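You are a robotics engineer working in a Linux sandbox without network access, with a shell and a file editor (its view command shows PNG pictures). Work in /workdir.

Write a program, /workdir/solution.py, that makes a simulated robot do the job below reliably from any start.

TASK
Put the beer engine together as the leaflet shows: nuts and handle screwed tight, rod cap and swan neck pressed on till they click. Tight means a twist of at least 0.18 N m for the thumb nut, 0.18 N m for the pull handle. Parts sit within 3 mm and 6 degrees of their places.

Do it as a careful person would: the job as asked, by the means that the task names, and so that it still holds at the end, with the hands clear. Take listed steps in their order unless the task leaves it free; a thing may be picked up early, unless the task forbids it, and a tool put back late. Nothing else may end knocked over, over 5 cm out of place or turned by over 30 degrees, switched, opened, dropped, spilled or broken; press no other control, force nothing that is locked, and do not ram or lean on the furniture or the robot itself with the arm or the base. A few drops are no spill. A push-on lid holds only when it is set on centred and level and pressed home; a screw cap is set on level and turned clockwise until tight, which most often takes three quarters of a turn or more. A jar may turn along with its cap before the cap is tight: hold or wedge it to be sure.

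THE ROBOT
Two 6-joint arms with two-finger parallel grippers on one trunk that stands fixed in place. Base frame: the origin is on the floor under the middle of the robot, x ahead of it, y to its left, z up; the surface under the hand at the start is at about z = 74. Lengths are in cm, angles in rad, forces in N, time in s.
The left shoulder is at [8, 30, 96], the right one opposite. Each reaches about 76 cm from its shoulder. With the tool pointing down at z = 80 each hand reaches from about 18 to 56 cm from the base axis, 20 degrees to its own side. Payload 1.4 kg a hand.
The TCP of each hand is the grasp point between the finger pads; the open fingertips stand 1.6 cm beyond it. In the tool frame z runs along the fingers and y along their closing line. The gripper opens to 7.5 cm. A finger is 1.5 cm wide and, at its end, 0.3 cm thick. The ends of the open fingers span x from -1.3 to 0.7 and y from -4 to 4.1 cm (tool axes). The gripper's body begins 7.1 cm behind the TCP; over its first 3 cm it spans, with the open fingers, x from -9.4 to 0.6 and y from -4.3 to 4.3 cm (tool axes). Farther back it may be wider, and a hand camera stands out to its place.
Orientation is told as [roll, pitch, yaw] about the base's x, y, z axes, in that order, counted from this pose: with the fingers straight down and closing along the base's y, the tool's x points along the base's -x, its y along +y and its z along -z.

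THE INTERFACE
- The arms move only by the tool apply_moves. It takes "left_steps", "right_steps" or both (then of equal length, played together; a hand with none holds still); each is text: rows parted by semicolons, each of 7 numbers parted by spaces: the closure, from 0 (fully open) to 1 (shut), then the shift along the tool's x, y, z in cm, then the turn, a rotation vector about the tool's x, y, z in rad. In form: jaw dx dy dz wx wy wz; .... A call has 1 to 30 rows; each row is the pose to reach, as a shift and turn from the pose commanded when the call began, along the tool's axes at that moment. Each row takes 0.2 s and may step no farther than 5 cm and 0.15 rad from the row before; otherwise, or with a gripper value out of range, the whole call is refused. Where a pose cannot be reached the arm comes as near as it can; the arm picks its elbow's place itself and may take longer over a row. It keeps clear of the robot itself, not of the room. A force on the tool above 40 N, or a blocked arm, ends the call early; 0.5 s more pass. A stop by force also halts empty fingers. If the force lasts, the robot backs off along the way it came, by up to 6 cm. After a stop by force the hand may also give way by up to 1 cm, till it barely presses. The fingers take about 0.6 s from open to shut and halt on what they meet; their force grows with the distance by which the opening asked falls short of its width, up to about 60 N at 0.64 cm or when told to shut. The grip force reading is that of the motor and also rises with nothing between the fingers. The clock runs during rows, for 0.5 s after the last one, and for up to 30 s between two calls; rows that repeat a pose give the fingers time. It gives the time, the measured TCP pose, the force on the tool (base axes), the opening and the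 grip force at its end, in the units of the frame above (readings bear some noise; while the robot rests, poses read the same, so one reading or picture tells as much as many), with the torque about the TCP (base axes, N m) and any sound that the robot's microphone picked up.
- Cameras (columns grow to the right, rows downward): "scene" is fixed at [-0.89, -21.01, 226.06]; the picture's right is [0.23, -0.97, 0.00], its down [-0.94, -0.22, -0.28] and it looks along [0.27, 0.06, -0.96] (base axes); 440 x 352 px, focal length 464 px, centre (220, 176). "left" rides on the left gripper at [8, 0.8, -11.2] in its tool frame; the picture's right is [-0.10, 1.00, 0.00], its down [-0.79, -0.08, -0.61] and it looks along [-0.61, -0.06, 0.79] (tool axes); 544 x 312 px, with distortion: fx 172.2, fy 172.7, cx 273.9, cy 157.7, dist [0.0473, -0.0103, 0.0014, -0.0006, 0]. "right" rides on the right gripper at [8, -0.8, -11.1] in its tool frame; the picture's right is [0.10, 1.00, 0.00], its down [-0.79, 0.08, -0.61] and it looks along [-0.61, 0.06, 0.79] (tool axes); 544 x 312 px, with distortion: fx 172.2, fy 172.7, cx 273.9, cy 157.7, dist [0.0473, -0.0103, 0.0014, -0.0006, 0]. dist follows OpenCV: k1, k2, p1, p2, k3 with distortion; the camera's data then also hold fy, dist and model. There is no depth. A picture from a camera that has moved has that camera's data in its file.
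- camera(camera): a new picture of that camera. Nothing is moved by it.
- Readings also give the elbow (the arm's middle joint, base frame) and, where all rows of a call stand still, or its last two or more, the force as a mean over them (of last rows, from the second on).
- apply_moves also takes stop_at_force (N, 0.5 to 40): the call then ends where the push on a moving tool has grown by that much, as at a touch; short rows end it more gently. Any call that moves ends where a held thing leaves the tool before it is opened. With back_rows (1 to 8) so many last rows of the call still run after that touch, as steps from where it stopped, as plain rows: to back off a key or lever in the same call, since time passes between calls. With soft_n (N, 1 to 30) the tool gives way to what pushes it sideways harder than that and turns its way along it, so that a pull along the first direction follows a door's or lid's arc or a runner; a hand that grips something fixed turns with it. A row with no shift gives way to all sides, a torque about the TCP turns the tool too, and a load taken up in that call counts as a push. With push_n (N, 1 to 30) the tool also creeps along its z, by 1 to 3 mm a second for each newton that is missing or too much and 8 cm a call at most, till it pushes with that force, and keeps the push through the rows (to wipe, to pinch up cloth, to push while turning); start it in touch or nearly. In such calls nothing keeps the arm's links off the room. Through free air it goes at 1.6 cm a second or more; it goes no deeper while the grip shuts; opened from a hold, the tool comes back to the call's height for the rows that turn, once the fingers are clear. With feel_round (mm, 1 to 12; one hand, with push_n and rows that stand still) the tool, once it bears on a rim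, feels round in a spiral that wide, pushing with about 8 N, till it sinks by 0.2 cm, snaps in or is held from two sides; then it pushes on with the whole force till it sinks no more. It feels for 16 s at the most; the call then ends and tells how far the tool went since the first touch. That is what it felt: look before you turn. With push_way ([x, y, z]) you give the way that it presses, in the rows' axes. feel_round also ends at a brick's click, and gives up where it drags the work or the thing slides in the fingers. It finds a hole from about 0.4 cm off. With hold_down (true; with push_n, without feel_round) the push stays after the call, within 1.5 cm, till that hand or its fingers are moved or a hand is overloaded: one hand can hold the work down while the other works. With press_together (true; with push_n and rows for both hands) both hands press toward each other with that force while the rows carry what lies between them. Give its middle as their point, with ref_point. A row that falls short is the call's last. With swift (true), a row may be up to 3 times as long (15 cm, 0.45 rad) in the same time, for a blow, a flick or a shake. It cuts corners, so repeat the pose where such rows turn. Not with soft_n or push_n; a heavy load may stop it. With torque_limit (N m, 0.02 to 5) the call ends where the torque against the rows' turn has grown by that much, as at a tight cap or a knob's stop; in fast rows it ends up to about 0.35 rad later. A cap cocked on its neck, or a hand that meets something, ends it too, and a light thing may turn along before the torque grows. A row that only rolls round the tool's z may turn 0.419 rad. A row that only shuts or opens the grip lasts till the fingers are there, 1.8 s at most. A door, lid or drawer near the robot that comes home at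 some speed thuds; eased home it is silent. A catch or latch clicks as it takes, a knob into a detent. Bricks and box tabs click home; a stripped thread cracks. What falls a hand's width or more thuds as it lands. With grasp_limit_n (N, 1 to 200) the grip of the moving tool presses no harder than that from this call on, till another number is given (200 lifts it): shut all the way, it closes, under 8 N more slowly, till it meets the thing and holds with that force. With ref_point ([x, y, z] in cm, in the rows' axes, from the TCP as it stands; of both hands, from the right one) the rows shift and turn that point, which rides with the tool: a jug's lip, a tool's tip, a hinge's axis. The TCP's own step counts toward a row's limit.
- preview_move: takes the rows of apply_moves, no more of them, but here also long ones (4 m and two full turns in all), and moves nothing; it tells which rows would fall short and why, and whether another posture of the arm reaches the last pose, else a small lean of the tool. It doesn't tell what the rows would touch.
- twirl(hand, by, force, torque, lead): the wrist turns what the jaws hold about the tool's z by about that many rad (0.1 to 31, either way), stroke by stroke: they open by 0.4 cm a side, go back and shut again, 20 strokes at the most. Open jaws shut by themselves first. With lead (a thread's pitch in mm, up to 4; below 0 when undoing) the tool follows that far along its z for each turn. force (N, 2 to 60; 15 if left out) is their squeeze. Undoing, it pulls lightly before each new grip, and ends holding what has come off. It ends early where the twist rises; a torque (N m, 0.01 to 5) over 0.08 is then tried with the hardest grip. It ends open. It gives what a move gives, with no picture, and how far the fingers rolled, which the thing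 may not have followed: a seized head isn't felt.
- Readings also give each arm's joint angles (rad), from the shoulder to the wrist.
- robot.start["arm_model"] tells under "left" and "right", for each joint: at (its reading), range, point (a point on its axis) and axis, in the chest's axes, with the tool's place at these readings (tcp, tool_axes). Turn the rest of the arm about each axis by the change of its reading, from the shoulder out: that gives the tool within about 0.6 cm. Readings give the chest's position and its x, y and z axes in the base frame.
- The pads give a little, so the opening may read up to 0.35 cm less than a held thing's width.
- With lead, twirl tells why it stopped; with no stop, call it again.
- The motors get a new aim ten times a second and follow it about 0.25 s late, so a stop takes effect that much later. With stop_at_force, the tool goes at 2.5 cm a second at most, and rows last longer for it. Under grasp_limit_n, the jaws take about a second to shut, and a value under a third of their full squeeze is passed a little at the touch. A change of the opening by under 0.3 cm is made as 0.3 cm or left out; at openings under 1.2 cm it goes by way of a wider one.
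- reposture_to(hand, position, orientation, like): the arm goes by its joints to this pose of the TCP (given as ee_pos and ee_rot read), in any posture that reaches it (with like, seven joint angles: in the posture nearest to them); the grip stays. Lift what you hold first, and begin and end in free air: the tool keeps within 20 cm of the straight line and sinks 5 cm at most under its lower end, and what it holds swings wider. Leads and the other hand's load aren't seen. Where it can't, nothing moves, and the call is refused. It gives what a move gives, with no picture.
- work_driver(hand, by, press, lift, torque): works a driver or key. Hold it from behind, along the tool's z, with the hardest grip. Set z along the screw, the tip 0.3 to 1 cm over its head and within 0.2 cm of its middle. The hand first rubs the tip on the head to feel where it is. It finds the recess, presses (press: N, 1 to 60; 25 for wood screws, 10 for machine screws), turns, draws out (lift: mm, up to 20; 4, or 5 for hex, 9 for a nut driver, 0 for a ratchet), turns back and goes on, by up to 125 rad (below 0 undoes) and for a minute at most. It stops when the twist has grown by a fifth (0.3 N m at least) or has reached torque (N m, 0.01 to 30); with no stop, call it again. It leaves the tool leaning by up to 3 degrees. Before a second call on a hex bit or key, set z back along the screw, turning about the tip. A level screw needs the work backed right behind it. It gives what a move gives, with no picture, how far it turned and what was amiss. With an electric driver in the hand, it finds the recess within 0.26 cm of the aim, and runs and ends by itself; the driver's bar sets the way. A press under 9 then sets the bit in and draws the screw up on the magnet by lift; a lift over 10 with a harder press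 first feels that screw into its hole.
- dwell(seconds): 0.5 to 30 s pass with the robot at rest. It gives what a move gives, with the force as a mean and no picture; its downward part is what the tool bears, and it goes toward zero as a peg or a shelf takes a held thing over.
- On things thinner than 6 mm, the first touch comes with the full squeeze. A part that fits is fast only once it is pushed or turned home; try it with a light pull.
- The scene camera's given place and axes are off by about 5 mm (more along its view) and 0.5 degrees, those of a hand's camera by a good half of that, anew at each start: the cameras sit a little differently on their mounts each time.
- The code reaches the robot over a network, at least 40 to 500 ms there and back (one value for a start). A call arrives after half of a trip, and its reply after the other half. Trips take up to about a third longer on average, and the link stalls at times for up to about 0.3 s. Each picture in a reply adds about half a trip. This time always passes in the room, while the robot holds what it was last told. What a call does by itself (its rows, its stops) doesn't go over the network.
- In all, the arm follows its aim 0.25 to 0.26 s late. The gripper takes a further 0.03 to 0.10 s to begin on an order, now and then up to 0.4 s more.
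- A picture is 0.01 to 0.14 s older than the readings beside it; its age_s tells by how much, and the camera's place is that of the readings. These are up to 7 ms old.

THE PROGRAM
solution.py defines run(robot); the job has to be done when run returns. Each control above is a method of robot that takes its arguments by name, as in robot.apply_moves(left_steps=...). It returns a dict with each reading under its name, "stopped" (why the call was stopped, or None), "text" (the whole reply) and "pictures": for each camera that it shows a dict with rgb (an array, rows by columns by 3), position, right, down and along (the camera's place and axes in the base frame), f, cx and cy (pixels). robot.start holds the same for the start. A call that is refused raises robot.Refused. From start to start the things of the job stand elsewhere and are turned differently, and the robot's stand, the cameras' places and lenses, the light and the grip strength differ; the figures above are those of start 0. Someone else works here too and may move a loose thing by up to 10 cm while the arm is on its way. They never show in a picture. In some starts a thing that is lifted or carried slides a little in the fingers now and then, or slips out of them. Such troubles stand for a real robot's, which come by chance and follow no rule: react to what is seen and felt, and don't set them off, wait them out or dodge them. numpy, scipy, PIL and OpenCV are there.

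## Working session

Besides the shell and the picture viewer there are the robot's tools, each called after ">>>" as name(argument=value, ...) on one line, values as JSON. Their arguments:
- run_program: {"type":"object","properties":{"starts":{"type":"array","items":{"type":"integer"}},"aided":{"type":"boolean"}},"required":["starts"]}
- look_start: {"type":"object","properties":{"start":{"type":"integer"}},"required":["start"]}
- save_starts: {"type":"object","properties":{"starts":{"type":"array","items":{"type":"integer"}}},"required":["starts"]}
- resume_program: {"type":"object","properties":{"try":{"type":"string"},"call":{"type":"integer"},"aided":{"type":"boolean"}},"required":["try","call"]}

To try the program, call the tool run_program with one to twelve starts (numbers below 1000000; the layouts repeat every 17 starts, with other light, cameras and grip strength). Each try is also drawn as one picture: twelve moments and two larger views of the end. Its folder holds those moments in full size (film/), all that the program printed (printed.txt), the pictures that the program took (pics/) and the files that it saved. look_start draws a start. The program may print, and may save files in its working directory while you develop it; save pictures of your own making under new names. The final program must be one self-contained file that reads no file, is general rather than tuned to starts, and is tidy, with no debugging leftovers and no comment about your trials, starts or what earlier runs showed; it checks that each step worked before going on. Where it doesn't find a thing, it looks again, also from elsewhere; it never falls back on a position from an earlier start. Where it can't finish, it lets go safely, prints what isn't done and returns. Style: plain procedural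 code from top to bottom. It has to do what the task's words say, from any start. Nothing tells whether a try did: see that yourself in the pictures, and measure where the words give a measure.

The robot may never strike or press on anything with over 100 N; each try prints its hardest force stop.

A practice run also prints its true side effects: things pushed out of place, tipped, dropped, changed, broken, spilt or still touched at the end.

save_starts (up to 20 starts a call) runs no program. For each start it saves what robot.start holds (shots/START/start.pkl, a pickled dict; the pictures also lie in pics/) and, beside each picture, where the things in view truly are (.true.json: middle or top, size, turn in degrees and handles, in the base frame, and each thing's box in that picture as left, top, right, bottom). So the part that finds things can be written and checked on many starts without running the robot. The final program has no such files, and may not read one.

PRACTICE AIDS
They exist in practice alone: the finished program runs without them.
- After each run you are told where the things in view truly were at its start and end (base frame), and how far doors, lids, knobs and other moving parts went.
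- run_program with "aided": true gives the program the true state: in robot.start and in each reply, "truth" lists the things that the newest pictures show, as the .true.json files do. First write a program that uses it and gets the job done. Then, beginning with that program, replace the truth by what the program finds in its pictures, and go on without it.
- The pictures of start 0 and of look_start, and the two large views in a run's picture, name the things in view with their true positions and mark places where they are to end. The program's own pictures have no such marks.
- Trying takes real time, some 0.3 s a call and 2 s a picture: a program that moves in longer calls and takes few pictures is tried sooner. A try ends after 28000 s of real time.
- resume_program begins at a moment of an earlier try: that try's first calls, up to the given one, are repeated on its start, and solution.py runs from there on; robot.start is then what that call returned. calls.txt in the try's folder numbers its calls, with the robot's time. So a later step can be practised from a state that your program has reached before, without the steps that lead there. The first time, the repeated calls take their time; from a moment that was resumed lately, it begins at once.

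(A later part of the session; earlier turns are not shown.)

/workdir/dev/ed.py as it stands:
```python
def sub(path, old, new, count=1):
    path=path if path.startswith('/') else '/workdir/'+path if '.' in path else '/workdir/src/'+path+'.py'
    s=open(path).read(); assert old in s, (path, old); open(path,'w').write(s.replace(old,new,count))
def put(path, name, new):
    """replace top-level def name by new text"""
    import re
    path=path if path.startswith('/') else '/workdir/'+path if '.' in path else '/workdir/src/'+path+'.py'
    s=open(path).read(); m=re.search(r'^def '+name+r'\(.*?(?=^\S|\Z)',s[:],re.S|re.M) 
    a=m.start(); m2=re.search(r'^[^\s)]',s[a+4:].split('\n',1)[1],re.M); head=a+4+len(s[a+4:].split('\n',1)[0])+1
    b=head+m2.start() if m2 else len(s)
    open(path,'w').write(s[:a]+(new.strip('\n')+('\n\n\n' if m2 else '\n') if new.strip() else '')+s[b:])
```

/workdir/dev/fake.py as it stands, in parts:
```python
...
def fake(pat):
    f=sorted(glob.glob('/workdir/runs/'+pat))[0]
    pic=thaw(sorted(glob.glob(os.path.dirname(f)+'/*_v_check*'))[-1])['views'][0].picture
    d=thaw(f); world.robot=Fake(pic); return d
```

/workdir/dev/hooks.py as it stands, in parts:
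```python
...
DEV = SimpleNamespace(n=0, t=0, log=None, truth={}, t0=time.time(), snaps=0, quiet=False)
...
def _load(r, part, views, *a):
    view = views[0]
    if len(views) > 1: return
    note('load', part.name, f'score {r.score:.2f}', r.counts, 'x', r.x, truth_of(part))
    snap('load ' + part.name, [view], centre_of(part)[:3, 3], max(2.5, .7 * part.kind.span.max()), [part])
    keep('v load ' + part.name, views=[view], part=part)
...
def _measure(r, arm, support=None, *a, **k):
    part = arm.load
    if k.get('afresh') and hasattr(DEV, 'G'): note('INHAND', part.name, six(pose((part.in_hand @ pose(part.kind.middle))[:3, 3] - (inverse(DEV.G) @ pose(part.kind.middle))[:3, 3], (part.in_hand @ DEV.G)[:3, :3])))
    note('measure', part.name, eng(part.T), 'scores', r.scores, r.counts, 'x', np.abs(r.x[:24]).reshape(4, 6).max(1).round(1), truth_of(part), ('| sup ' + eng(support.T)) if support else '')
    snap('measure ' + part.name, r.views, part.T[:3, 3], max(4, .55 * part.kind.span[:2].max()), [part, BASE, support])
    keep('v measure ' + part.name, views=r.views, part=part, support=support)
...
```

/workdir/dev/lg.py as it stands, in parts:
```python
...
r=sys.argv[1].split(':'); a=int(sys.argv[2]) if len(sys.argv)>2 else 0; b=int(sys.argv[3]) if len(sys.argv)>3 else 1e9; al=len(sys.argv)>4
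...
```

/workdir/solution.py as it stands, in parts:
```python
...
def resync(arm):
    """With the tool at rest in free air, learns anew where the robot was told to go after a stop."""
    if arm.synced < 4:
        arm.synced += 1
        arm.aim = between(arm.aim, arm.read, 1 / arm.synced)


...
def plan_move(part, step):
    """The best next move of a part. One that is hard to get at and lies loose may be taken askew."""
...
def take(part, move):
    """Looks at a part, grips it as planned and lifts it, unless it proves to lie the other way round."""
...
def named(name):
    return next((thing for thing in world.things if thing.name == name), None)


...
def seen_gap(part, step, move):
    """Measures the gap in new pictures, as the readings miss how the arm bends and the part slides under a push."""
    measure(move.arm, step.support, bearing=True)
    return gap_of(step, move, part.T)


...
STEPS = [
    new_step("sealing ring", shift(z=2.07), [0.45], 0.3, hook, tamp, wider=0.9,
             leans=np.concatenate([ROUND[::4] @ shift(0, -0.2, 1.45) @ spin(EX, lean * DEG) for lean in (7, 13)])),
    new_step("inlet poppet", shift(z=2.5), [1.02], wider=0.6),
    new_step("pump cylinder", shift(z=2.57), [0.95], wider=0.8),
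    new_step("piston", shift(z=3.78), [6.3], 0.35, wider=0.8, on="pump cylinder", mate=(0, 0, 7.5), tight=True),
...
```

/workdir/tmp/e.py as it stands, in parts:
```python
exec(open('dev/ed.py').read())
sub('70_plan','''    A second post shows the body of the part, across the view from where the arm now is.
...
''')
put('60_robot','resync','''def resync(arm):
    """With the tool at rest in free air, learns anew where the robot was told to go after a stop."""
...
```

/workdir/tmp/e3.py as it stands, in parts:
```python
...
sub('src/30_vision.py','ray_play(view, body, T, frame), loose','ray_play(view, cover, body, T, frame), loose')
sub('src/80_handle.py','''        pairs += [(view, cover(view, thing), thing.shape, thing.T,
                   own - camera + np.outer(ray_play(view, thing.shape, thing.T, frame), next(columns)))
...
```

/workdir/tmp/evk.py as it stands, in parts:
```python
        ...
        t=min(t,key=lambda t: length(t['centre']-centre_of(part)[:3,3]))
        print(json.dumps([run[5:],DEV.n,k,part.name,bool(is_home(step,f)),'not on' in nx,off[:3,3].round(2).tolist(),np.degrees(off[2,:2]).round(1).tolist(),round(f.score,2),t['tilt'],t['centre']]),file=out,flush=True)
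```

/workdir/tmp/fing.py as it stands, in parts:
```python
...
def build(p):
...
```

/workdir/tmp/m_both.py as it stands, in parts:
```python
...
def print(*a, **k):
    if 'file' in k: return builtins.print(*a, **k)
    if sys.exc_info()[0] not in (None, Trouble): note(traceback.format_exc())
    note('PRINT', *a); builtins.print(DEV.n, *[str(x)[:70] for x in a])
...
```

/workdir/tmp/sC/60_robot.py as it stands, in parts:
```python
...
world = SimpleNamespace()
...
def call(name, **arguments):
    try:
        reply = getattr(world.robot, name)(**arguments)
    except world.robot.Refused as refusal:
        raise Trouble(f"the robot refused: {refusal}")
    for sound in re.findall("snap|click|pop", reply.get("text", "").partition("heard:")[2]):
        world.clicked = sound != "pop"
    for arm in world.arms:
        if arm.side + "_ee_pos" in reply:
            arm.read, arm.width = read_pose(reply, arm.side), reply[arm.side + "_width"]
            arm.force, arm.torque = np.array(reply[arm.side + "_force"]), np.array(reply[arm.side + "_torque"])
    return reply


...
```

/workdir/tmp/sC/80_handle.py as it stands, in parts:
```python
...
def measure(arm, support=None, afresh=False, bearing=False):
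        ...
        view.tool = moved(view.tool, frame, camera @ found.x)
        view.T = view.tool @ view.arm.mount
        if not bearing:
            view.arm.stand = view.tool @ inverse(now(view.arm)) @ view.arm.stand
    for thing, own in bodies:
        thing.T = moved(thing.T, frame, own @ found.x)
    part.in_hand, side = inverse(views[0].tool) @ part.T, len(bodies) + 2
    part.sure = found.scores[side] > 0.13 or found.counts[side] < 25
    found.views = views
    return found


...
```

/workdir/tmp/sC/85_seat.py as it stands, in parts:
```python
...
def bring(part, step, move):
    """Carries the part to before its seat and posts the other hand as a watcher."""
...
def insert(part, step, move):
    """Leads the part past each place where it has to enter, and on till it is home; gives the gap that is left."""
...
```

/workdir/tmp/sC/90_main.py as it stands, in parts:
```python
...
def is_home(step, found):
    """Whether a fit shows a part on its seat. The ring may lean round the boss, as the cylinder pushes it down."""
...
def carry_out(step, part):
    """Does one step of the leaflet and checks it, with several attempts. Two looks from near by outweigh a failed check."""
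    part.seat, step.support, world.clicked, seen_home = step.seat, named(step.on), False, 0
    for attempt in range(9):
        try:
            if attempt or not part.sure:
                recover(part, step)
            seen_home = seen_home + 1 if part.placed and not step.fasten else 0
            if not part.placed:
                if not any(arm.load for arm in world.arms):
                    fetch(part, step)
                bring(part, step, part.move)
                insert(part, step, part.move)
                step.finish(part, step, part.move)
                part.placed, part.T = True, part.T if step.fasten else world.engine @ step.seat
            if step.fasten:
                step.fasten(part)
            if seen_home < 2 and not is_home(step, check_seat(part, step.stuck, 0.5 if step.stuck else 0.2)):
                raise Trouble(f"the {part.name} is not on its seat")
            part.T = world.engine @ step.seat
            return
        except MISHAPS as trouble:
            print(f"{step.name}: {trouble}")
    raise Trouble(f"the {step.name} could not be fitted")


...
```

```bash
cd /workdir && awk '/STEP 10/{f=1} /STEP 11/{f=0} f' runs/057_start99/log.txt | grep -E "CHECK|PRINT|rank|PLAN|TAKE|took|INHAND" | cut -c1-200 | head -60; cat src/72_find.py
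```

```text
[803 1737s 2623r] PLAN pivot pin right score 0.39 final True width 1.64 tilt 82 az 50 G [0.82 0.   6.62]
[820 1764s 2655r] INHAND pivot pin [ 0.16  0.04 -0.19] [-0.3  0.4 -0.2]
[971 1951s 2909r] PRINT pivot pin: the pivot pin does not find its way in
[979 1960s 2923r] INHAND pivot pin [-0.05  0.01  0.01] [-0.1 -0.  -0.1]
[1005 1995s 2970r] PRINT pivot pin: the right arm stopped in row 2 (right hand): the force on the tool passed its limit at 44 N (the readings are from after the stop); the commanded pose is now the me
[1022 2033s 3016r] rank 3 pivot pin [ 38.  -26.1  74.8] tilt 90 yaw 58 merit 0.32 sure True err [-0.1  0.   0.1] true tilt 85 yaw -20.0 [0.32 0.28 0.26 0.24 0.19 0.17 0.06]
[1022 2033s 3018r] PLAN pivot pin right score 0.36 final True width 1.64 tilt 85 az 70 G [-1.11  0.    6.1 ]
[1042 2079s 3064r] INHAND pivot pin [0.07 0.03 0.14] [-0.2 -0.7  0.1]
[1156 2228s 3267r] PRINT pivot pin: the pivot pin does not find its way in
[1173 2269s 3306r] rank 3 pivot pin [ 39.1 -26.8  74.8] tilt 90 yaw -82 merit 0.14 sure False err [-0.2 -2.   0.1] true tilt 85 yaw -159.0 [0.14 0.14 0.12 0.12 0.11 0.11 0.09]
[1173 2269s 3308r] PLAN pivot pin right score 0.52 final True width 1.64 tilt 90 az 90 G [-1.15  0.    5.7 ]
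[1191 2300s 3342r] INHAND pivot pin [-0.19  0.    0.11] [ 0.  -0.3  0.2]
[1292 2426s 3510r] PRINT pivot pin: the pivot pin does not go home
[1295 2431s 3516r] PRINT pivot pin: the pivot pin sits badly in the hand
[1311 2470s 3554r] rank 3 pivot pin [ 38.9 -24.   74.8] tilt 90 yaw -91 merit 0.33 sure True err [-0.4  0.1  0.1] true tilt 85 yaw -175.0 [0.33 0.33 0.32 0.31 0.24 0.16 0.11]
[1311 2470s 3557r] PLAN pivot pin left score 0.30 final True width 1.64 tilt 64 az -44 G [0.82 0.   6.62]
[1330 2510s 3598r] INHAND pivot pin [ 0.12 -0.01  0.06] [ 0.   0.5 -0. ]
[1401 2598s 3726r] CHECK pivot pin [ 8.57  2.28 14.73] z[  3.4 -57. ] yaw3.4 scores [0.3 0. ] est-true [10.74  0.75 14.27] true tilt 85 yaw -48.0 (est -86) z [73.6, 75.7]


# ---------------------------------------------------------------- finding things

# How each colour looks against the table, as means and spreads of: log red over green, log blue over
# green, log brightness, and how busy the picture is. Grey is the table itself.
TINTS = np.array([
    [0.03, -0.01, 0.36, 0.6, 0.02, 0.02, 0.24, 0.3],
    [0.90, -0.22, -0.45, 0.8, 0.18, 0.12, 0.35, 0.25],
    [-0.40, 0.50, -0.38, 0.8, 0.15, 0.15, 0.35, 0.25],
    [-0.02, -0.23, -0.40, 0.8, 0.13, 0.1, 0.42, 0.2],
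    [0.28, -0.65, -0.60, 0.7, 0.08, 0.2, 0.35, 0.3],
    [0.06, -0.01, -1.10, 0.4, 0.06, 0.06, 0.3, 0.35],
    [0.05, -0.02, -0.28, 0.75, 0.05, 0.04, 0.3, 0.18],
    [-0.04, 0.0, -0.08, 0.25, 0.018, 0.015, 0.2, 0.25],
    [0.21, -0.31, 0.08, 0.4, 0.03, 0.04, 0.25, 0.35],
    [0.51, -0.13, -0.68, 0.4, 0.1, 0.05, 0.2, 0.35],
    [0.0, 0.0, 0.0, 0.1, 0.013, 0.015, 0.15, 0.2],
    [0.1, -0.1, 0.0, 0.4, 0.2, 0.2, 0.6, 0.4]], "f4")
TABLE_GRID = np.array([(x, y, TABLE) for x in np.arange(19, 98, 1.0) for y in np.arange(-74, 74, 1.0)])
DIRECTIONS = unit(np.array([p for p in np.ndindex(6, 6, 6) if {0, 5} & set(p)]) - 2.5)


def read_colours(views, *without):
    """Notes in each view how far it sees, and for each pixel the chance that something unknown of each colour is there."""
    middle = TABLE_GRID[np.all(np.abs(TABLE_GRID[:, :2] - (52, 0)) < (26, 54), 1)]
    for view in views:
        pixels = np.stack(np.meshgrid(*(np.arange(1.5, n + 2, 4) for n in view.size)), -1)
        rays = cv2.undistortPoints(((pixels - view.centre) / view.focal).reshape(-1, 1, 2), np.eye(3), view.dist)[:, 0]
        known = gather([(cover(view, *without), np.eye(4)), world.table])
        rays = carry(view.T, unit(np.column_stack([rays, np.ones(len(rays))])))
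        hits = np.hstack([first_hits(known, view.T[:3, 3], some, 0.2) for some in np.array_split(rays, 20)])
        view.depth = hits.min(0).reshape(pixels.shape[:2]) + 0.4
        behind = np.where(np.isinf(view.depth), MOTLEY, known.colour[hits.argmin(0)].reshape(view.depth.shape))
        behind = behind.repeat(4, 0).repeat(4, 1)[:view.size[1], :view.size[0], None]
        u, v, weight = pixels_of(view, middle + 0.3 * EZ)
        tone = np.log(smoothed(view.rgb))
        tone -= np.median(tone[v, u][weight > 0] if weight.any() else tone[0], 0)
        looks = np.dstack([tone[..., ::2] - tone[..., 1:2], tone.mean(2), cv2.GaussianBlur(length(view.slant), (0, 0), 1.5)])
        odds = np.dstack([(1 + np.sum(((looks - row[:4]) / row[4:]) ** 2, 2) / 8) ** -6 / row[4:].prod() for row in TINTS])
        explained = (behind == np.arange(len(TINTS))) | (behind == MOTLEY) | (behind != GREY) & (np.arange(len(TINTS)) == STEEL)
        view.odds = (odds / odds.sum(2, keepdims=True) * (255 - 191 * explained.astype("f4")) + 0.5).astype("u1")


def table_top(low, high):
    return shape([], unseen=box(low[0], high[0], low[1], high[1], -2, 0, GREY)), shift(z=TABLE)


def find_table(views):
    """The table's top, as a shape and its pose."""
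    grey = sum(likeness(views, TABLE_GRID[:, None] + 0.3 * EZ, [colour]) for colour in (GREY, GLASS))
    grey = cv2.morphologyEx((grey > 0.25).reshape(-1, 148).astype("u1"), cv2.MORPH_OPEN, np.ones((5, 5)))
    low, high = np.percentile(TABLE_GRID[grey.ravel() > 0], [0.5, 99.5], 0)
    return table_top(low - 4, high + 4)


def pixels_of(view, points):
    """The columns and rows of points in a view, and how well it shows them."""
    pixels, far = project(view, points), length(points - view.T[:3, 3])
    u, v = np.moveaxis(np.clip(pixels + 0.5, 0, view.size - 1).astype(int), -1, 0)
    return u, v, inside(view, pixels) * (view.depth[v // 4, u // 4] > far) * view.focal[0] / far


def likeness(views, points, colours):
    """For each set of points, from 0 to 1, how well the views show the given colours there."""
    votes, seen = 0, 3.0 * len(colours)
    for view in views:
        u, v, weight = pixels_of(view, points)
        votes, seen = votes + np.sum(weight * view.odds[v, u, colours], -1), seen + weight.sum(-1)
    return votes / seen / 255


def sketch(body):
    """Points that fill a shape, their colours, and for each direction some of the edges that show from there."""
    chance, bulk = np.random.default_rng(0), body.size.prod(1) ** 0.7
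    solids = chance.choice(len(bulk), 400, p=bulk / bulk.sum())
    points = carry(body.T[solids], chance.uniform(-1, 1, (400, 1, 3)) * body.size[solids, None])[:, 0]
    apart, aspects = distances(body, points), []
    within = np.flatnonzero(apart.min(0) < 0)[:32]
    for eye in 80 * DIRECTIONS:
        places, tangents, real = outline(body, eye)
        shown = np.flatnonzero(real & (first_hits(body, eye, places, -0.02).min(0) > 0.9996))
        aspects.append(np.vstack([(places + along * tangents)[shown[np.arange(48) * len(shown) // 48]] for along in (0, 0.1)]))
    return SimpleNamespace(points=points[within], colours=body.colour[apart.argmin(0)[within]], aspects=np.float32(aspects))


def appeal(views, drawn, poses, blur):
    """For each pose of a sketch, how its colours stand out from the ground round it, and how well its edges fit."""
    poses = poses.astype("f4")
    spots = carry(poses, drawn.points.astype("f4"))
    outward = (spots - spots.mean(1, keepdims=True))[:, :16] * np.float32([1, 1, 0])
    ground = spots[:, :16] + 0.3 * outward + unit(outward) * (1.2 + 0.6 * length(outward).mean(1))[:, None, None]
    ground[..., 2] = spots[..., 2].min(1, keepdims=True) + 0.2
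    shown = np.array([pixels_of(view, spots[:, :4])[2].mean(1) for view in views])
    shown *= shown >= np.sort(shown, 0)[-7:][0]
    sums = np.zeros((2, len(poses)))
    for view, weights in zip(views, shown):
        i = np.flatnonzero(weights)
        sums[0, i] += weights[i] * (likeness([view], spots[i], drawn.colours) - 0.7 * likeness([view], ground[i], drawn.colours[:16]))
        if blur and len(i):
            facing = np.argmax(carry(inverse(poses[i]), [view.T[:3, 3]])[:, 0] @ DIRECTIONS.T, 1)
            points = carry(poses[i], drawn.aspects[facing])
            pixels, further = np.split(project(view, points), 2, 1)
            fitting = agreement(view, pixels, unit(further - pixels)[..., ::-1] * np.float32([1, -1]), blur)
            sums[1, i] += weights[i] * np.mean(fitting * (pixels_of(view, points[:, :48])[2] > 0), 1)
    return np.maximum(sums / (shown.sum(0) + 3), 0)


def peaks(scores, marks, apart, count):
    """The indices of the best scores, of which each has its marks apart from those of all better ones."""
    chosen, left = [], np.argsort(-scores)[:3000]
    while len(chosen) < count and len(left):
        chosen.append(left[0])
        left = left[length(marks[left] - marks[left[0]]).max(1) > apart]
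    return chosen


def guesses(views, thing, grid=TABLE_GRID):
    """The poses of a thing, at rest on the table or on a slab, that suit the views best."""
    drawn, around, chance = sketch(thing.shape), gather(scenery(thing)), np.random.default_rng(0)
    slabs = subset(around, around.size[:, :2].min(1) > 5)
    rests = thing.kind.rests if thing.kind else np.eye(4)[None]
    rests = pose(-carry(rests, drawn.points).mean(1) * (1, 1, 0)) @ rests
    size = drawn.points.std(0).max()
    probes = [(0, 0, 0), (0, 0, 3), (0 if thing.kind and len(thing.kind.spins) > 2 else 3, 0, 0)]
    places, yaws, resting = grid, chance.uniform(0, 7, len(grid)), np.maximum(chance.integers(-2, len(rests), len(grid)), 0)
    for blur, count, reach, swing in ((0, 150, 0.5, 9), (2.5, 150, 0.4, 0.9), (2, 100, 0.4, 0.5), (1.5, 50, 0.25, 0.25),
                                      (1, 20, 0.12, 0.1), (0.7, 6, 0, 0)):
        poses = pose(places + np.outer(gaps(slabs, places[:, None] + EZ, 0) < 0, 2.03 * EZ)) @ spin(EZ, yaws) @ rests[resting]
        colour, edges = appeal(views, drawn, poses, blur)
        buried = gaps(around, carry(poses, drawn.points[:10]).reshape(-1, 1, 3), 0, 0.1).reshape(-1, 10) < 0.05
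        merit = (colour + 0.02) ** 0.6 * (edges + 0.03) * np.where(resting, 0.8, 1) * (0.5 - buried.mean(1))
        best = peaks(merit, carry(poses, probes) if blur else places[:, None], 0.9 + 0.15 * size, count)
        parents = np.resize(best, 1500 + 20 * count)
        new = np.arange(len(parents)) >= len(best)
        places = places[parents] + chance.normal(0, reach * (0.7 + 0.2 * size), (len(new), 3)) * np.outer(new, (1, 1, 0))
        yaws = yaws[parents] + new * chance.normal(0, swing / max(size, 1), len(new))
        resting = np.where(new & (chance.random(len(new)) < (0.1 if blur else 0.6)), chance.integers(len(rests), size=len(new)),
                           resting[parents])
    return poses[best]


def examine(views, thing, poses, play=(0.3, 0.3, 0.1, 0, 0, 0.08)):
    """Fits a thing near each of the poses, best first. The merit tells how well edges and colours bear a fit out."""
    drawn, fits = sketch(thing.shape), []
    for T in poses:
        points = carry(T, drawn.points)
        near = sorted(views, key=lambda view: -pixels_of(view, points)[2].mean())[:6]
        found = fit([(view, cover(view, thing)) for view in near], thing.shape, T, pose(points.mean(0)), play, 3)
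        found.colour = appeal(near, drawn, found.T[None], 0)[0, 0]
        found.merit = found.score * min(4 * found.colour + 0.1, 1.3) ** 0.3
        fits.append(found)
    return sorted(fits, key=lambda found: -found.merit)
```

```bash
cd /workdir && cat src/78_survey.py
```

```text
# ---------------------------------------------------------------- surveying the table

def new_thing(name, body, T, sunk=0):
    """A thing on the table. A part comes free by its lift, and may lean by about so many radians."""
    return SimpleNamespace(name=name, shape=body, T=T, kind=KINDS.get(name), placed=False, sure=True, failures=[], doubts=0,
                           merit=0, move=None, lift=(sunk + 2.5) * EZ, lean=0.025 if sunk else 0.008)


@contextmanager
def keeping_above(near, far):
    """Keeps all moves above what may stand unseen on the table, up to these heights on its near and its far part."""
    room = shape([], unseen=box(15, 100, -90, 90, -1, near, GLASS) + box(66, 100, -90, 90, -1, far, GLASS))
    world.things.insert(0, new_thing("unseen things", room, shift(z=TABLE)))
    try:
        yield
    finally:
        world.things.pop(0)


def picture_from(arm, tools):
    """A list with a picture from the first of the tool poses that the arm finds a way to, or an empty one."""
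    for tool in tools:
        rows = route(arm, tool, OPEN, 2)
        if rows is not None:
            follow(arm, rows, OPEN)
            return [look(arm)]
    return []


def table_views(arm):
    """Pictures that together show all of the arm's half of the table from near by."""
    cells = np.array([(x, SIDE[arm.side] * y, TABLE) for x in range(21, 80, 5) for y in range(0, 68, 5)])
    foci = cells[world.chance.permutation(len(cells))[:12]]
    tools, eyes = (np.concatenate(column) for column in zip(*(
        viewpoints(arm, focus, (27, 31, 36, 44), (45, 60, 74, 88), obstacles(arm=arm)) for focus in foci)))
    shown = in_picture(arm, tools, cells) * (30 / length(eyes[:, None] - cells)) ** 3
    views, covered = [], np.zeros(len(cells))
    for _ in range(7):
        gain = (1 - np.exp(-shown)) @ np.exp(-1.5 * covered) * (1 - 0.002 * pace(tools, now(arm)))
        views += picture_from(arm, tools[np.argsort(-gain)[:24:6]])
        covered += shown[pace(tools, now(arm)).argmin()]
        shown[length(eyes - (now(arm) @ arm.mount)[:3, 3]) < 7] = 0
    return views


def close_views(part):
    """Pictures of a part from near by and from several sides."""
    focus = centre_of(part)[:3, 3]
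    arm, views = world.arms[int(focus[1] < 0)], []
    park(other(arm))
    tools, eyes = viewpoints(arm, focus, (16, 20, 25, 32, 42), (20, 35, 50, 65), obstacles(arm=arm))
    hiding, around = opaque(scenery(part)), focus + (2 + part.kind.span.max() / 2) * DIRECTIONS
    worth = np.array([0.1 + (first_hits(hiding, eye, focus[None], 0.4).min() > 0.95) for eye in eyes])
    worth *= in_picture(arm, tools, around).mean(1) ** 4 / length(eyes - focus) ** 2
    for _ in range(3):
        views += picture_from(arm, tools[np.argsort(-worth)[:24:6]])
        worth *= length(unit(eyes - focus) - unit((now(arm) @ arm.mount)[:3, 3] - focus))
    return views


def survey(pictures_of):
    """Takes pictures with each arm in turn, keeping above anything that may stand on the table."""
    with keeping_above(22, 27):
        views = [view for arm in world.arms if park(other(arm)) for view in pictures_of(arm)]
        park(world.arms[-1])
    return views


def learn_from(views):
    """Calibrates the arms by views, and puts each view where it was truly taken from."""
    for view in views * 2:
        sight_engine(view)
        calibrate()
    for view in views:
        arm = view.arm
        view.tool = tool_at(arm, joints(arm.side, view.read) + arm.offsets)
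        view.T, view.hands[0] = view.tool @ arm.mount, (view.hands[0][0], view.tool)
        locate(view, CAMERA_PLAY)


def find_large(views, name, body):
    """The best fit of a large thing that stands on the table."""
    thing = new_thing(name, body, None)
    return examine(views, thing, guesses(views, thing)[:4], (0.7, 0.7, 0, 0, 0, 0.04))[0]


def rank(views, part, poses):
    """Puts a part at the best fit near the poses, and notes whether another way of lying fits nearly as well.

    A part that no hand has held yet is likely to stand upright.
    """
    fits = examine(views, part, poses)
    for found in fits:
        upright = found.T[2, :3] @ part.kind.rests[0, 2, :3] > 0.95
        found.merit *= faintness(found, part.shape) * (1 if part.move or upright else 0.8)
    best = max(fits, key=lambda found: found.merit)
    axes = slice(2 if len(part.kind.spins) > 1 else 0, 3)
    rivals = [found.merit for found in fits if np.abs(found.T - best.T)[:3, axes].max() > 0.4]
    part.T, part.merit, part.sure = best.T, best.merit, best.merit > 1.25 * max(rivals + [0.18])
    return fits


def look_closer(part, fits):
    """Checks the places of the fits from near by, till one of them clearly shows the part."""
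    middles, best = carry(np.array([found.T for found in fits]), [part.kind.middle]), (0, part.T)
    height = part.kind.span.max() + 1 if len(fits) > 1 else 0
    for i in peaks(np.array([found.merit for found in fits]), middles, 5, 3):
        part.T = fits[i].T
        with keeping_above(height, height):
            views = close_views(part)
        read_colours(views, part)
        grid = TABLE_GRID[length((TABLE_GRID - middles[i])[:, :2]) < 5]
        if views and len(grid):
            rank(views, part, [part.T, *guesses(views, part, np.repeat(grid, 8, 0))])
            best = max(best, (part.merit, part.T), key=lambda entry: entry[0])
        if best[0] > 0.24:
            break
    (part.merit, part.T), part.sure = best, best[0] > 0.15


def find_moved(views, part):
    """Finds anew the other loose parts that no longer show where they were."""
    for thing in world.things:
        if thing.merit and not thing.placed and thing is not part:
            last, there = thing.T, examine(views, thing, [thing.T])[0]
            if there.score * faintness(there, thing.shape) < 0.55 * thing.merit:
                read_colours(views, thing)
                rank(views, thing, [last, *guesses(views, thing)])
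                thing.T = thing.T if thing.sure else last


def find_things(views):
    """Finds the table, what stands on it, and the parts."""
    read_colours(views)
    world.table = find_table(views)
    read_colours(views)
    for name, body, held in HOLDERS:
        found = find_large(views, name, merge([(body, np.eye(4))] + [(KINDS[part].shape, at) for part, at, _ in held]))
        if found.score < 0.2:
            raise Trouble(f"the {name} is not in sight")
        world.things.append(new_thing(name, body, found.T))
        world.things += [new_thing(part, KINDS[part].shape, found.T @ at, sunk) for part, at, sunk in held]
    for name, shown, room in BYSTANDERS:
        found = find_large(views, name, shown)
        if found.score > 0.2:
            world.things.append(new_thing(name, room, found.T))
    loose = []
    for name in LOOSE_PARTS:
        if len(loose) in (0, 4, 9):
            read_colours(views)
        part = new_thing(name, KINDS[name].shape, None)
        loose.append((part, rank(views, part, guesses(views, part))))
        world.things.append(part)
    for part, fits in loose:
        if not part.sure:
            look_closer(part, fits)


def get_bearings():
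    """Finds the engine, calibrates the arms by it, and finds all the other things."""
    world.engine, world.things, world.table = shift(z=-TABLE), [], table_top((17, -76), (100, 76))
    world.errors, world.doubt, world.sightings = np.zeros(36), np.eye(36), {}
    for arm in world.arms:
        glide(arm, shift(z=max(102 - arm.read[2, 3], 0)) @ now(arm), 3)
    views = survey(table_views)
    for arm in world.arms:
        find_mount(arm, [view for view in views if view.arm is arm])
    read_colours(views)
    world.engine = world.guess = find_large(views, "engine", BASE).T
    views += survey(lambda arm: engine_views(arm, 4, (24, 30, 37, 45, 53), (30, 42, 55, 68)))
    learn_from(views)
    if min(sum(seer is arm for seer, _, _ in world.sightings.values()) for arm in world.arms) < 4:
        raise Trouble("the engine is not in sight")
    find_things(views)
    for arm in world.arms:
        park(other(arm))
        learn_from(engine_views(arm, 3, (22, 30, 40, 50), (10, 20)))
```

```bash
cd /workdir && sed -i "s/t\['tilt'\],t\['centre'\]\]),file=out/t['tilt'],t['centre'],f.counts.tolist(),f.scores.round(2).tolist()]),file=out/" tmp/evk.py && export OMP_NUM_THREADS=1 && (python3 tmp/evk.py src tmp/k1.jsonl '05[57]_*' & python3 tmp/evk.py src tmp/k2.jsonl '05[34]_*'; wait); cat tmp/k1.jsonl tmp/k2.jsonl > tmp/k.jsonl; python3 - <<'E'
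import json,numpy as np
R=[json.loads(l) for l in open('tmp/k.jsonl')]
for n in dict.fromkeys(r[3] for r in R):
    Q=[r for r in R if r[3]==n and r[4]]
    s=np.array([r[8]*(sum(r[11])+8) for r in Q]); sc=np.array([r[8] for r in Q])
    print(n,len(Q),'support',np.sort(s)[:5].round(0),np.median(s).round(),'score',np.sort(sc)[:4],np.median(sc))
print([r for r in R if r[0]=='057_start99' and r[2]==10])
E
```

```text
sealing ring 49 support [ 7. 18. 21. 21. 31.] 64.0 score [0.12 0.21 0.26 0.26] 0.54
inlet poppet 48 support [40. 40. 41. 41. 41.] 47.0 score [0.3  0.31 0.32 0.32] 0.36
pump cylinder 48 support [49. 53. 56. 57. 59.] 76.0 score [0.3  0.33 0.34 0.34] 0.445
piston 48 support [159. 183. 184. 187. 190.] 236.0 score [0.44 0.44 0.45 0.46] 0.53
cylinder head 48 support [130. 137. 137. 141. 145.] 180.0 score [0.41 0.43 0.44 0.45] 0.51
thumb nut 94 support [18. 18. 21. 22. 23.] 50.0 score [0.22 0.24 0.24 0.26] 0.42
gland bush 46 support [17. 18. 19. 20. 20.] 35.0 score [0.25 0.25 0.28 0.29] 0.38
rocker arm 46 support [107. 124. 132. 136. 139.] 177.0 score [0.35 0.36 0.37 0.37] 0.41
rod cap 46 support [28. 29. 29. 29. 30.] 39.0 score [0.31 0.31 0.32 0.33] 0.4
pivot pin 45 support [15. 18. 19. 21. 21.] 31.0 score [0.25 0.26 0.27 0.28] 0.41
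drip catcher 42 support [73. 75. 80. 84. 88.] 124.0 score [0.39 0.39 0.4  0.41] 0.52
swan neck 32 support [49. 52. 76. 80. 84.] 126.0 score [0.31 0.31 0.34 0.35] 0.45
pump clip 33 support [56. 58. 59. 60. 68.] 97.0 score [0.21 0.27 0.3  0.33] 0.4
[['057_start99', 1401, 10, 'pivot pin', True, False, [0.02, -0.01, 0.11], [-3.4, -4.3], 0.28, 85, [50.5, -1.9, 74.7], [43, 3], [0.3, 0.0]]]
```

```bash
cd /workdir && python3 - <<'E'
import json,numpy as np
R=[json.loads(l) for l in open('tmp/k.jsonl')]
for n in dict.fromkeys(r[3] for r in R):
    Q=[r for r in R if r[3]==n and r[4]]
    s=np.array([min(np.array(r[12])*(np.array(r[11])+8)) if len(r[11])>1 else -1 for r in Q])
    print(n,len(Q),'least support',np.sort(s)[:9].round(0),np.median(s).round())
E
python3 dev/lg.py 57:99 1380 1402 | cut -c1-170 | tail -12
```

```text
sealing ring 49 least support [ 4.  4.  5.  7. 12. 13. 14. 15. 15.] 21.0
inlet poppet 48 least support [18. 19. 19. 19. 20. 20. 20. 20. 20.] 22.0
pump cylinder 48 least support [ 9. 10. 13. 14. 14. 14. 14. 15. 16.] 27.0
piston 48 least support [46. 71. 72. 76. 79. 83. 85. 86. 86.] 109.0
cylinder head 48 least support [46. 55. 55. 58. 61. 61. 61. 63. 64.] 73.0
thumb nut 94 least support [ 6.  7.  7.  8.  9.  9.  9.  9. 10.] 15.0
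gland bush 46 least support [0. 0. 0. 0. 4. 5. 6. 7. 7.] 10.0
rocker arm 46 least support [40. 57. 59. 62. 64. 64. 65. 65. 67.] 79.0
rod cap 46 least support [ 7. 11. 11. 11. 11. 12. 12. 12. 12.] 15.0
pivot pin 45 least support [0. 3. 4. 6. 6. 6. 6. 7. 7.] 10.0
drip catcher 42 least support [16. 16. 24. 25. 29. 30. 32. 37. 39.] 50.0
swan neck 32 least support [0. 0. 0. 0. 0. 0. 0. 0. 0.] 12.0
pump clip 33 least support [-1. -1.  8.  9. 14. 15. 16. 17. 17.] 31.0
== 057_start99
1382 m [8.83 -1.56 14.53] z[-.7 -57.3] yaw178.9 sc [.43 .21 .35 .] e-t [.49 .09 .06] tt 85 z [87.1, 89.9] 
1388 m [8.76 -1.53 14.59] z[-.4 -57.3] yaw179.4 sc [.45 .2 .35 .] e-t [.52 .14 .1] tt 85 z [87.1, 90.0] 
1391 m [8.67 -1.5 14.64] z[-.5 -57.3] yaw179.1 sc [.43 .2 .35 .] e-t [.55 .13 .07] tt 84 z [87.1, 90.0] 
1396 m [2.6 5.74 22.2] z[11.8 -54.8] yaw-159.8 sc [.36 .08 .34 .2] e-t [2.78 1.79 1.26] tt 54 z [91.8, 96.8] 
1396 SEATED pivot pin -3.35 [2.6 5.74 22.2] z[11.8 -54.8] yaw-159.8
1398  . l 1 at [8.09 .96 17.94] F [0 0 1] w 2.31 left hand out of reach, approached as far as the arm can: row 1 (row 1: the arm can't take that pose from 
1399  . l 4 at [5.82 -1.44 18.02] F [5 -2 0] w 2.31 heard: thud
1401 CHECK pivot pin [8.57 2.28 14.73] z[3.4 -57.] yaw3.4 sc [.3 .] e-t [10.74 .75 14.27] tt 85 z [73.6, 75.7]
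1401 STEP 11 drip catcher (435, 284)
1401 PLAN drip catcher left score .55 final True width 5.6 tilt 46 az -80 G [-1.36 -. 2.25]
```

```bash
cd /workdir && cat dev/build.py; grep -n "views" dev/hooks.py | head -20; cat src/75_calibrate.py src/20_arm.py
```

```text
#!/usr/bin/env python3
# build.py            -> final solution (src only)
# build.py main.py [K=V ...] -> src + dev hooks + that main
import sys,glob
s=''.join(open(f).read() for f in sorted(glob.glob('/workdir/src/*.py')))
if len(sys.argv)>1:
    s+=open('/workdir/dev/hooks.py').read()+'\n'+''.join(f"{a.split('=')[0]} = {a.split('=',1)[1]}\n" for a in sys.argv[2:])+open(sys.argv[1]).read()
compile(s,'solution.py','exec'); open('/workdir/solution.py','w').write(s); print(len(s.split('\n')),'lines')
70:def snap(tag, views, focus, half, things=()):
72:    ims = [crop(v, focus, half, [(BASE, world.engine, cover(v, BASE)) if t is BASE else (t.shape, t.T, cover(v, t)) for t in things if t is not None]) for v in views]
83:    def gather_views(o):
84:        if isinstance(o, (list, tuple)): [gather_views(x) for x in o]
85:        elif isinstance(o, dict): [gather_views(x) for x in o.values()]
88:    gather_views(obj); gather_views(list(vars(world).values()))
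145:    keep('v sight ' + part.name, views=[view], part=part)
149:def _load(r, part, views, *a):
150:    view = views[0]
151:    if len(views) > 1: return
154:    keep('v load ' + part.name, views=[view], part=part)
161:    snap('measure ' + part.name, r.views, part.T[:3, 3], max(4, .55 * part.kind.span[:2].max()), [part, BASE, support])
162:    keep('v measure ' + part.name, views=r.views, part=part, support=support)
170:def _sights(r, views, part):
171:    DEV.views = views; DEV.kept = len(r)
174:    note('SPOUT', round(np.degrees(r), 1), eng(part.T), DEV.kept, len(DEV.views), truth_of(part))
175:    keep('v spout', views=DEV.views, part=part)
179:    r.views = DEV.views
181:    snap('check ' + part.name, r.views, centre_of(part)[:3, 3], max(4, .6 * part.kind.span.max()), [part, BASE])
182:    keep('v check ' + part.name, views=r.views, part=part)


# ---------------------------------------------------------------- calibration

ARM_DOUBT = np.r_[np.array([0.8, 0.8, 0.8, 3, 3, 3]) * DEG, 0.3, 0.3, 0.3, 0.05, 0.05, 0.05, 0.004, 0.004, 0.004]
ENGINE_DOUBT = np.array([2, 2, 0, 0, 0, 2.5 * DEG])
SIGHT_DOUBT = np.array([0.13, 0.13, 0.1, 0.005, 0.005, 0.005])
PROBES = np.vstack([np.zeros(36), 1e-3 * np.eye(36)])


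def find_mount(arm, views):
    """Finds how a camera truly sits on its hand from the edges of the fingers."""
    sights = [(SimpleNamespace(**{**vars(view), "T": arm.told}), None) for view in views]
    found = fit(sights, finger_shape(OPEN), np.eye(4), arm.told, np.repeat([0.3, 0.005], 3), 4)
    arm.mount = arm.seen_mount = inverse(found.T) @ arm.told


def arm_errors(arm, x):
    """An arm's joint offsets, base and camera mount for one or many sets of standard normal numbers.

    The readings are close to the truth in the arm's home pose, which ties the base to the offsets.
    """
    own = x[..., 6:21] if arm.side == "left" else x[..., 21:]
    offsets, base, mount = np.split(own * ARM_DOUBT, [6, 9], -1)
    home = links(arm.side, joints(arm.side, arm.home) + offsets)[-1]
    return offsets, pose(base + arm.home[:3, 3] - home[..., :3, 3]), arm.seen_mount @ twist(mount)


def engine_from(arm, read, x):
    """The engine's pose in the frame of a hand's camera, by the calibration numbers x."""
    offsets, base, mount = arm_errors(arm, x)
    tool = base @ links(arm.side, joints(arm.side, read) + offsets)[-1]
    return inverse(tool @ mount) @ world.guess @ twist(x[..., :6] * ENGINE_DOUBT)


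def sight_engine(view):
    """Finds the engine in a view and notes where the camera was; gives the camera's true pose or None."""
    guesses = engine_from(view.arm, view.read, world.errors + PROBES)
    slope = untwist(inverse(guesses[0]) @ guesses[1:]).T / 1e-3
    play = np.linalg.cholesky(slope @ world.doubt @ slope.T + np.diag((1.3 * SIGHT_DOUBT) ** 2))
    T, (hiding, body) = view.T @ guesses[0], landmark(view)
    found = fit([(view, hiding)], body, T, T, play, 5)
    world.sightings.pop(view.read.tobytes(), None)
    if found.score < 0.3 or found.count < 120:
        return None
    world.sightings[view.read.tobytes()] = view.arm, view.read, inverse(found.T) @ view.T
    return world.engine @ inverse(found.T) @ view.T


def calibrate():
    """Fits the engine's pose and the errors of both arms to all sightings of the engine."""
    for _ in range(3 if world.sightings else 0):
        errors = np.stack([untwist(camera @ engine_from(arm, read, world.errors + PROBES)) / SIGHT_DOUBT
                           for arm, read, camera in world.sightings.values()], 1)
        errors /= np.sqrt(1 + np.mean(errors[0] ** 2, 1, keepdims=True) / 4 * (len(world.sightings) > 4))
        errors = errors.reshape(len(PROBES), -1)
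        A = (errors[1:] - errors[0]).T / 1e-3
        world.doubt = np.linalg.inv(A.T @ A + np.eye(36))
        world.errors = world.errors - world.doubt @ (A.T @ errors[0] + world.errors)
    engine = world.guess @ twist(world.errors[:6] * ENGINE_DOUBT)
    for part in world.things:
        if part.placed:
            part.T = engine @ inverse(world.engine) @ part.T
    world.engine = engine
    for arm in world.arms:
        arm.offsets, arm.base, arm.mount = arm_errors(arm, world.errors)
        arm.stand = arm.base


def engine_views(arm, count, ranges, heights):
    """Pictures of the engine with the wrist turned in many ways."""
    tools, eyes = viewpoints(arm, world.engine[:3, 3] + 6 * EZ, ranges, heights, obstacles(arm=arm), (-40, 0, 40))
    if not len(tools):
        return []
    q = angles(arm, tools) * (2, 1, 1, 1, 1, 0.7)
    near = 1 / length(eyes - world.engine[:3, 3]) ** 2
    chosen = [np.argmax(near / (1 + length(q - np.median(q, 0))))]
    while len(chosen) < count:
        chosen.append(np.argmax(near * length(q[:, None] - q[chosen]).min(1)))
    views = []
    while chosen:
        travel(arm, tools[chosen.pop(np.argmin(pace(tools[chosen], now(arm))))])
        views.append(look(arm))
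    return views


# ---------------------------------------------------------------- the arms' kinematics

SIDE = {"left": 1, "right": -1}
UPPER, FORE, WRIST, HAND, CRANK, ELBOW = 26.4, 25.226, 7.4, 16.62, 4.4, 0.24
DOWN = np.diag([-1.0, 1, -1])
JOINT_AXES = (EZ, EY, EY, EY, -EX, EZ)


def joints(hand, T):
    """Joint angles for one or many tool poses, all counted as on the right arm; NaN out of reach."""
    x, y, z = T[..., :3, 0], T[..., :3, 1], T[..., :3, 2]
    wrist = T[..., :3, 3] - CRANK * x - HAND * z - (6, 30 * SIDE[hand], 96)
    swing = np.arctan2(wrist[..., 1], wrist[..., 0])
    outward = np.stack([np.cos(swing), np.sin(swing), 0 * swing], -1)
    dip = np.arctan2(np.sum(z * outward, -1), z[..., 2]) % (2 * np.pi)
    lean = np.arcsin(np.clip(np.sum(z * np.cross(EZ, outward), -1), -1, 1))
    far, high = length(wrist[..., :2]) - 2 - WRIST * np.sin(dip), wrist[..., 2] - WRIST * np.cos(dip)
    cos = (far ** 2 + high ** 2 - UPPER ** 2 - FORE ** 2) / (2 * UPPER * FORE)
    cos = np.where(np.abs(cos) <= 1.06, np.clip(cos, -1, 1), np.nan)
    bend = np.arccos(cos)
    lift = np.arctan2(far, high) - np.arctan2(FORE * np.sin(bend), UPPER + FORE * cos)
    below = outward * np.cos(dip)[..., None] - np.multiply.outer(np.sin(dip), EZ)
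    roll = np.arctan2(-np.sum(y * below, -1), np.sum(x * below, -1))
    return np.stack([swing, lift, bend + ELBOW, dip - lift - bend - ELBOW, lean, roll], -1)


def links(hand, q):
    """The frames after each joint, and last the tool's, for one or many sets of joint angles."""
    forearm = FORE * np.array([-np.sin(ELBOW), 0, np.cos(ELBOW)])
    offsets = [(6, 30 * SIDE[hand], 96), (2, 0, 0), (0, 0, UPPER), forearm, (0, 0, WRIST), (0, 0, 0)]
    frames, T = [], np.eye(4)
    for offset, axis, angle in zip(offsets, JOINT_AXES, np.moveaxis(q, -1, 0)):
        T = T @ pose(offset) @ spin(axis, angle)
        frames.append(T)
    return frames + [T @ shift(CRANK, 0, HAND)]
```

```bash
cd /workdir && grep -h "heard:.*thud" runs/05[2-7]_*/log.txt | wc -l && python3 - <<'E'
exec(open('dev/ed.py').read())
sub('60_robot','''    for sound in re.findall("snap|click|pop", reply.get("text", "").partition("heard:")[2]):
        world.clicked = sound != "pop"
''','''    heard = reply.get("text", "").partition("heard:")[2]
    for sound in re.findall("snap|click|pop", heard):
        world.clicked = sound != "pop"
    if "thud" in heard:
        world.fell = True
''')
sub('90_main','''                bring(part, step, part.move)
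                insert(part, step, part.move)
''','''                bring(part, step, part.move)
                insert(part, step, part.move)
''')
sub('90_main','''            seen_home = seen_home + 1 if part.placed and not step.fasten else 0
''','''            seen_home, world.fell = seen_home + 1 if part.placed and not step.fasten else 0, False
''')
sub('90_main','''            if seen_home < 2 and not is_home(''','''            if world.fell or seen_home < 2 and not is_home(''')
sub('80_handle','''    found.views = views
''','')
s=open('dev/build.py').read()
s=s.replace("if len(sys.argv)>1:\n","if len(sys.argv)>1:\n    s=s.replace('    part.sure = found.scores[side]','    found.views = views\\n    part.sure = found.scores[side]')\n")
open('dev/build.py','w').write(s)
E
cat dev/lib.py | head -20; grep -n "heard:.*thud" runs/05[4-7]_*/log.txt | cut -c1-150 | head -30
```

```text
9
# offline: src + hooks
import glob,pickle,json,time,sys
for f in sorted(glob.glob('/workdir/src/*.py')): exec(compile(open(f).read(),f,'exec'))
exec(open('/workdir/dev/hooks.py').read())
note=lambda *a: print(*a)
keep=lambda *a,**k: None
def mosaic(ims,cols,out='/workdir/tmp/a.png'):
    h=max(i.shape[0] for i in ims);w=max(i.shape[1] for i in ims)
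    ims=[cv2.copyMakeBorder(i,0,h-i.shape[0],0,w-i.shape[1],0) for i in ims]
    while len(ims)%cols: ims.append(np.zeros_like(ims[0]))
    cv2.imwrite(out,np.vstack([np.hstack(ims[i:i+cols]) for i in range(0,len(ims),cols)]))
runs/054_start43/log.txt:1250:[1216 1866s 2841r]   . r 6  at [ 35.2  -30.15  27.68] F [-2  1 -2] w 7.5  heard: thud, thud, thud
runs/055_start69/log.txt:702:[654 1204s 1998r]   . l 13  at [ 4.26 -5.4  21.04] F [ 0 -1  0] w 0.0 stopped in row 10 (left hand): the held thing left 
runs/057_start93/log.txt:785:[724 1430s 2395r]   . r 12  at [ 12.05 -13.5   19.74] F [-1  0 -3] w 0.0 stopped in row 6 (right hand): the held thing le
runs/057_start97/log.txt:627:[576 1036s 1769r]   . r 1  at [ 0.62 -5.46 14.17] F [1 2 0] w 3.16  heard: thud
runs/057_start97/log.txt:871:[814 1622s 2451r]   . l 19  at [-8.6  -3.83 20.79] F [-2  0 -1] w 0.0 stopped in row 15 (left hand): the held thing left 
runs/057_start99/log.txt:1394:[1399 2598s 3724r]   . l 4  at [ 5.82 -1.44 18.02] F [ 5 -2  0] w 2.31  heard: thud stops so far: 3, the hardest at 44 N
```

```bash
cd /workdir && git status >/dev/null 2>&1; sed -n 100,166p dev/hooks.py | cut -c1-200; python3 dev/lg.py 54:43 1212 1220 all | cut -c1-200
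```

```text
        elif hasattr(o, 'slant') and o.slant is None:
            v = _prepare(o.picture)
            for f in ('rgb', 'gx', 'gy', 'slant'): setattr(o, f, getattr(v, f))
    vars(world).setdefault('chance', np.random.default_rng(0)); vars(world).setdefault('clicked', False); vars(world).setdefault('table', table_top((17, -76), (100, 76)))
    for t in world.things:
        if getattr(t, 'kind', None): t.shape = t.kind.shape
    for a in world.arms:
        for k, v in dict(synced=9, bent=0, bearing=0, way_back=None).items(): vars(a).setdefault(k, v)
        a.balls = hand_balls(a.told)
    for t in world.things:
        for k, v in dict(move=None, failures=[], doubts=0, sure=True, score=.3, lift=(getattr(t, 'sunk', 0) + 2.5) * EZ, lean=.025 if getattr(t, 'sunk', 0) else .008).items(): vars(t).setdefault(k, v)
        if t.move: vars(t.move).setdefault('aside', np.zeros(3)); vars(t.move).setdefault('in_hand', t.in_hand)
    mend(d); return d

def keep(tag, **extra):
    os.makedirs('ck', exist_ok=True)
    open(f'ck/{DEV.n:04d}_{tag.replace(" ", "_")}.pkl', 'wb').write(freeze(dict(world=vars(world), n=DEV.n, truth=DEV.truth, last=getattr(DEV, 'last', []), **extra)))

def true_T(t):
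    n=t['name']; c=np.array(t['centre'],float); R=spin(EZ,t['yaw']*DEG)
    if n not in KINDS: return pose((c[0],c[1],74))@R
    k=KINDS[n]
    if n=='pivot pin': R=R@SIDEWAYS
    elif t['tilt']>20: R=R@spin(EY,-t['tilt']*DEG)
    return pose(c)@R@pose(-k.middle)

def things_of(truth):
    out=[]
    for t in truth:
        k=KINDS.get(t['name'])
        out.append(new_thing(t['name'],k.shape if k else {'peg board':PEG_BOARD,'parts block':PARTS_BLOCK}.get(t['name']) or shape([],unseen=box(-t['size'][0]/2,t['size'][0]/2,-t['size'][1]/2,t['size'
        sunk={'swan neck':1.8,'pull handle':1.4}.get(t['name'],0)
        if sunk: out[-1].lift=(sunk+2.5)*EZ; out[-1].lean=.025
    return out

def wrap_fn(name, after):
    if name not in globals(): return
    f = globals()[name]
    def g(*a, **k):
        r = f(*a, **k); after(r, *a, **k); return r
    globals()[name] = g

def _sight(r, view, part, *a, **k):
    note('sight', part.name, f'score {r.score:.2f}', r.counts, 'x', r.x.round(1), 'stand', (view.arm.stand @ inverse(view.arm.base))[:3, 3], truth_of(part))
    snap('sight ' + part.name, [view], centre_of(part)[:3, 3], max(2.5, .7 * part.kind.span.max()), [part])
    keep('v sight ' + part.name, views=[view], part=part)
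wrap_fn('sight', _sight)
wrap_fn('sight_engine', lambda r, view: note('engine seen', view.arm.side, None if r is None else six(inverse(view.T) @ r)))

def _load(r, part, views, *a):
    view = views[0]
    if len(views) > 1: return
    note('load', part.name, f'score {r.score:.2f}', r.counts, 'x', r.x, truth_of(part))
    snap('load ' + part.name, [view], centre_of(part)[:3, 3], max(2.5, .7 * part.kind.span.max()), [part])
    keep('v load ' + part.name, views=[view], part=part)
wrap_fn('find_in_hand', _load)

def _measure(r, arm, support=None, *a, **k):
    part = arm.load
    if k.get('afresh') and hasattr(DEV, 'G'): note('INHAND', part.name, six(pose((part.in_hand @ pose(part.kind.middle))[:3, 3] - (inverse(DEV.G) @ pose(part.kind.middle))[:3, 3], (part.in_hand @ DEV.
    note('measure', part.name, eng(part.T), 'scores', r.scores, r.counts, 'x', np.abs(r.x[:24]).reshape(4, 6).max(1).round(1), truth_of(part), ('| sup ' + eng(support.T)) if support else '')
    snap('measure ' + part.name, r.views, part.T[:3, 3], max(4, .55 * part.kind.span[:2].max()), [part, BASE, support])
    keep('v measure ' + part.name, views=r.views, part=part, support=support)
wrap_fn('measure', _measure)

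def _plan(m, part, *a, **k):
    T = inverse(world.engine) @ m.place @ m.G; DEV.G = m.G
== 054_start43
1213  . l 11 at [-44.5 -38.21 27.01] F [-3 -1 -2] w 7.47 
1215  . l 5 at [-41.58 -36.15 31.92] F [0 0 0] w 7.47 
1216  . r 6 at [35.2 -30.15 27.68] F [-2 1 -2] w 7.5 heard: thud, thud, thud
1218  . r 9 at [26.08 -26.7 27.82] F [1 -1 1] w 7.5 
1220  . r 8 at [26.62 -37.07 27.78] F [3 0 1] w 7.5 
```

```bash
cd /workdir && python3 - <<'E'
s=open('dev/build.py').read()
s=s.replace("    s=s.replace('    part.sure = found.scores[side]','    found.views = views\\n    part.sure = found.scores[side]')\n","")
open('dev/build.py','w').write(s)
s=open('dev/hooks.py').read()
s=s.replace("def _load(r, part, views, *a):\n    view = views[0]\n","def _load(r, part, views, *a):\n    view = views[0]; DEV.pair = views\n")
s=s.replace("def _measure(r, arm, support=None, *a, **k):\n    part = arm.load\n","def _measure(r, arm, support=None, *a, **k):\n    part = arm.load; r.views = DEV.pair\n")
open('dev/hooks.py','w').write(s)
E
cat > tmp/f4.py <<'E'
exec(open("/workdir/dev/fake.py").read())
d=fake('057_start99/ck/*before_10*'); part=named('pivot pin'); step=STEPS[10]; step.support=None; world.robot.least=1.67; part.doubts=30; part.seat=step.seat
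m=plan_move(part,step); take(part,m); bring(part,step,m)
try: print(seen_gap(part,step,m))
except Trouble as t: print(t)
m.arm.synced=0; resync(m.arm); print(m.arm.synced)
E
OMP_NUM_THREADS=1 python3 tmp/f4.py | cut -c1-120 | tail -4; python3 dev/build.py; python3 -m pyflakes solution.py 2>&1 | head; rm -rf tmp/src_058; cp -r src tmp/src_058
```

```text
measure pivot pin [ 8.46 -3.72 14.69] z[  0.6 -57.3] yaw1.0 scores [0.04 0.16 0.09 0.14] [1196   46  804   72] x [0.3 0.
measure pivot pin [ 8.44 -3.74 14.7 ] z[  0.7 -57.3] yaw1.2 scores [0.04 0.17 0.09 0.14] [1194   46  803   73] x [0.3 0.
6.127273670265185
1
2580 lines
python3.13: No module named pyflakes
```

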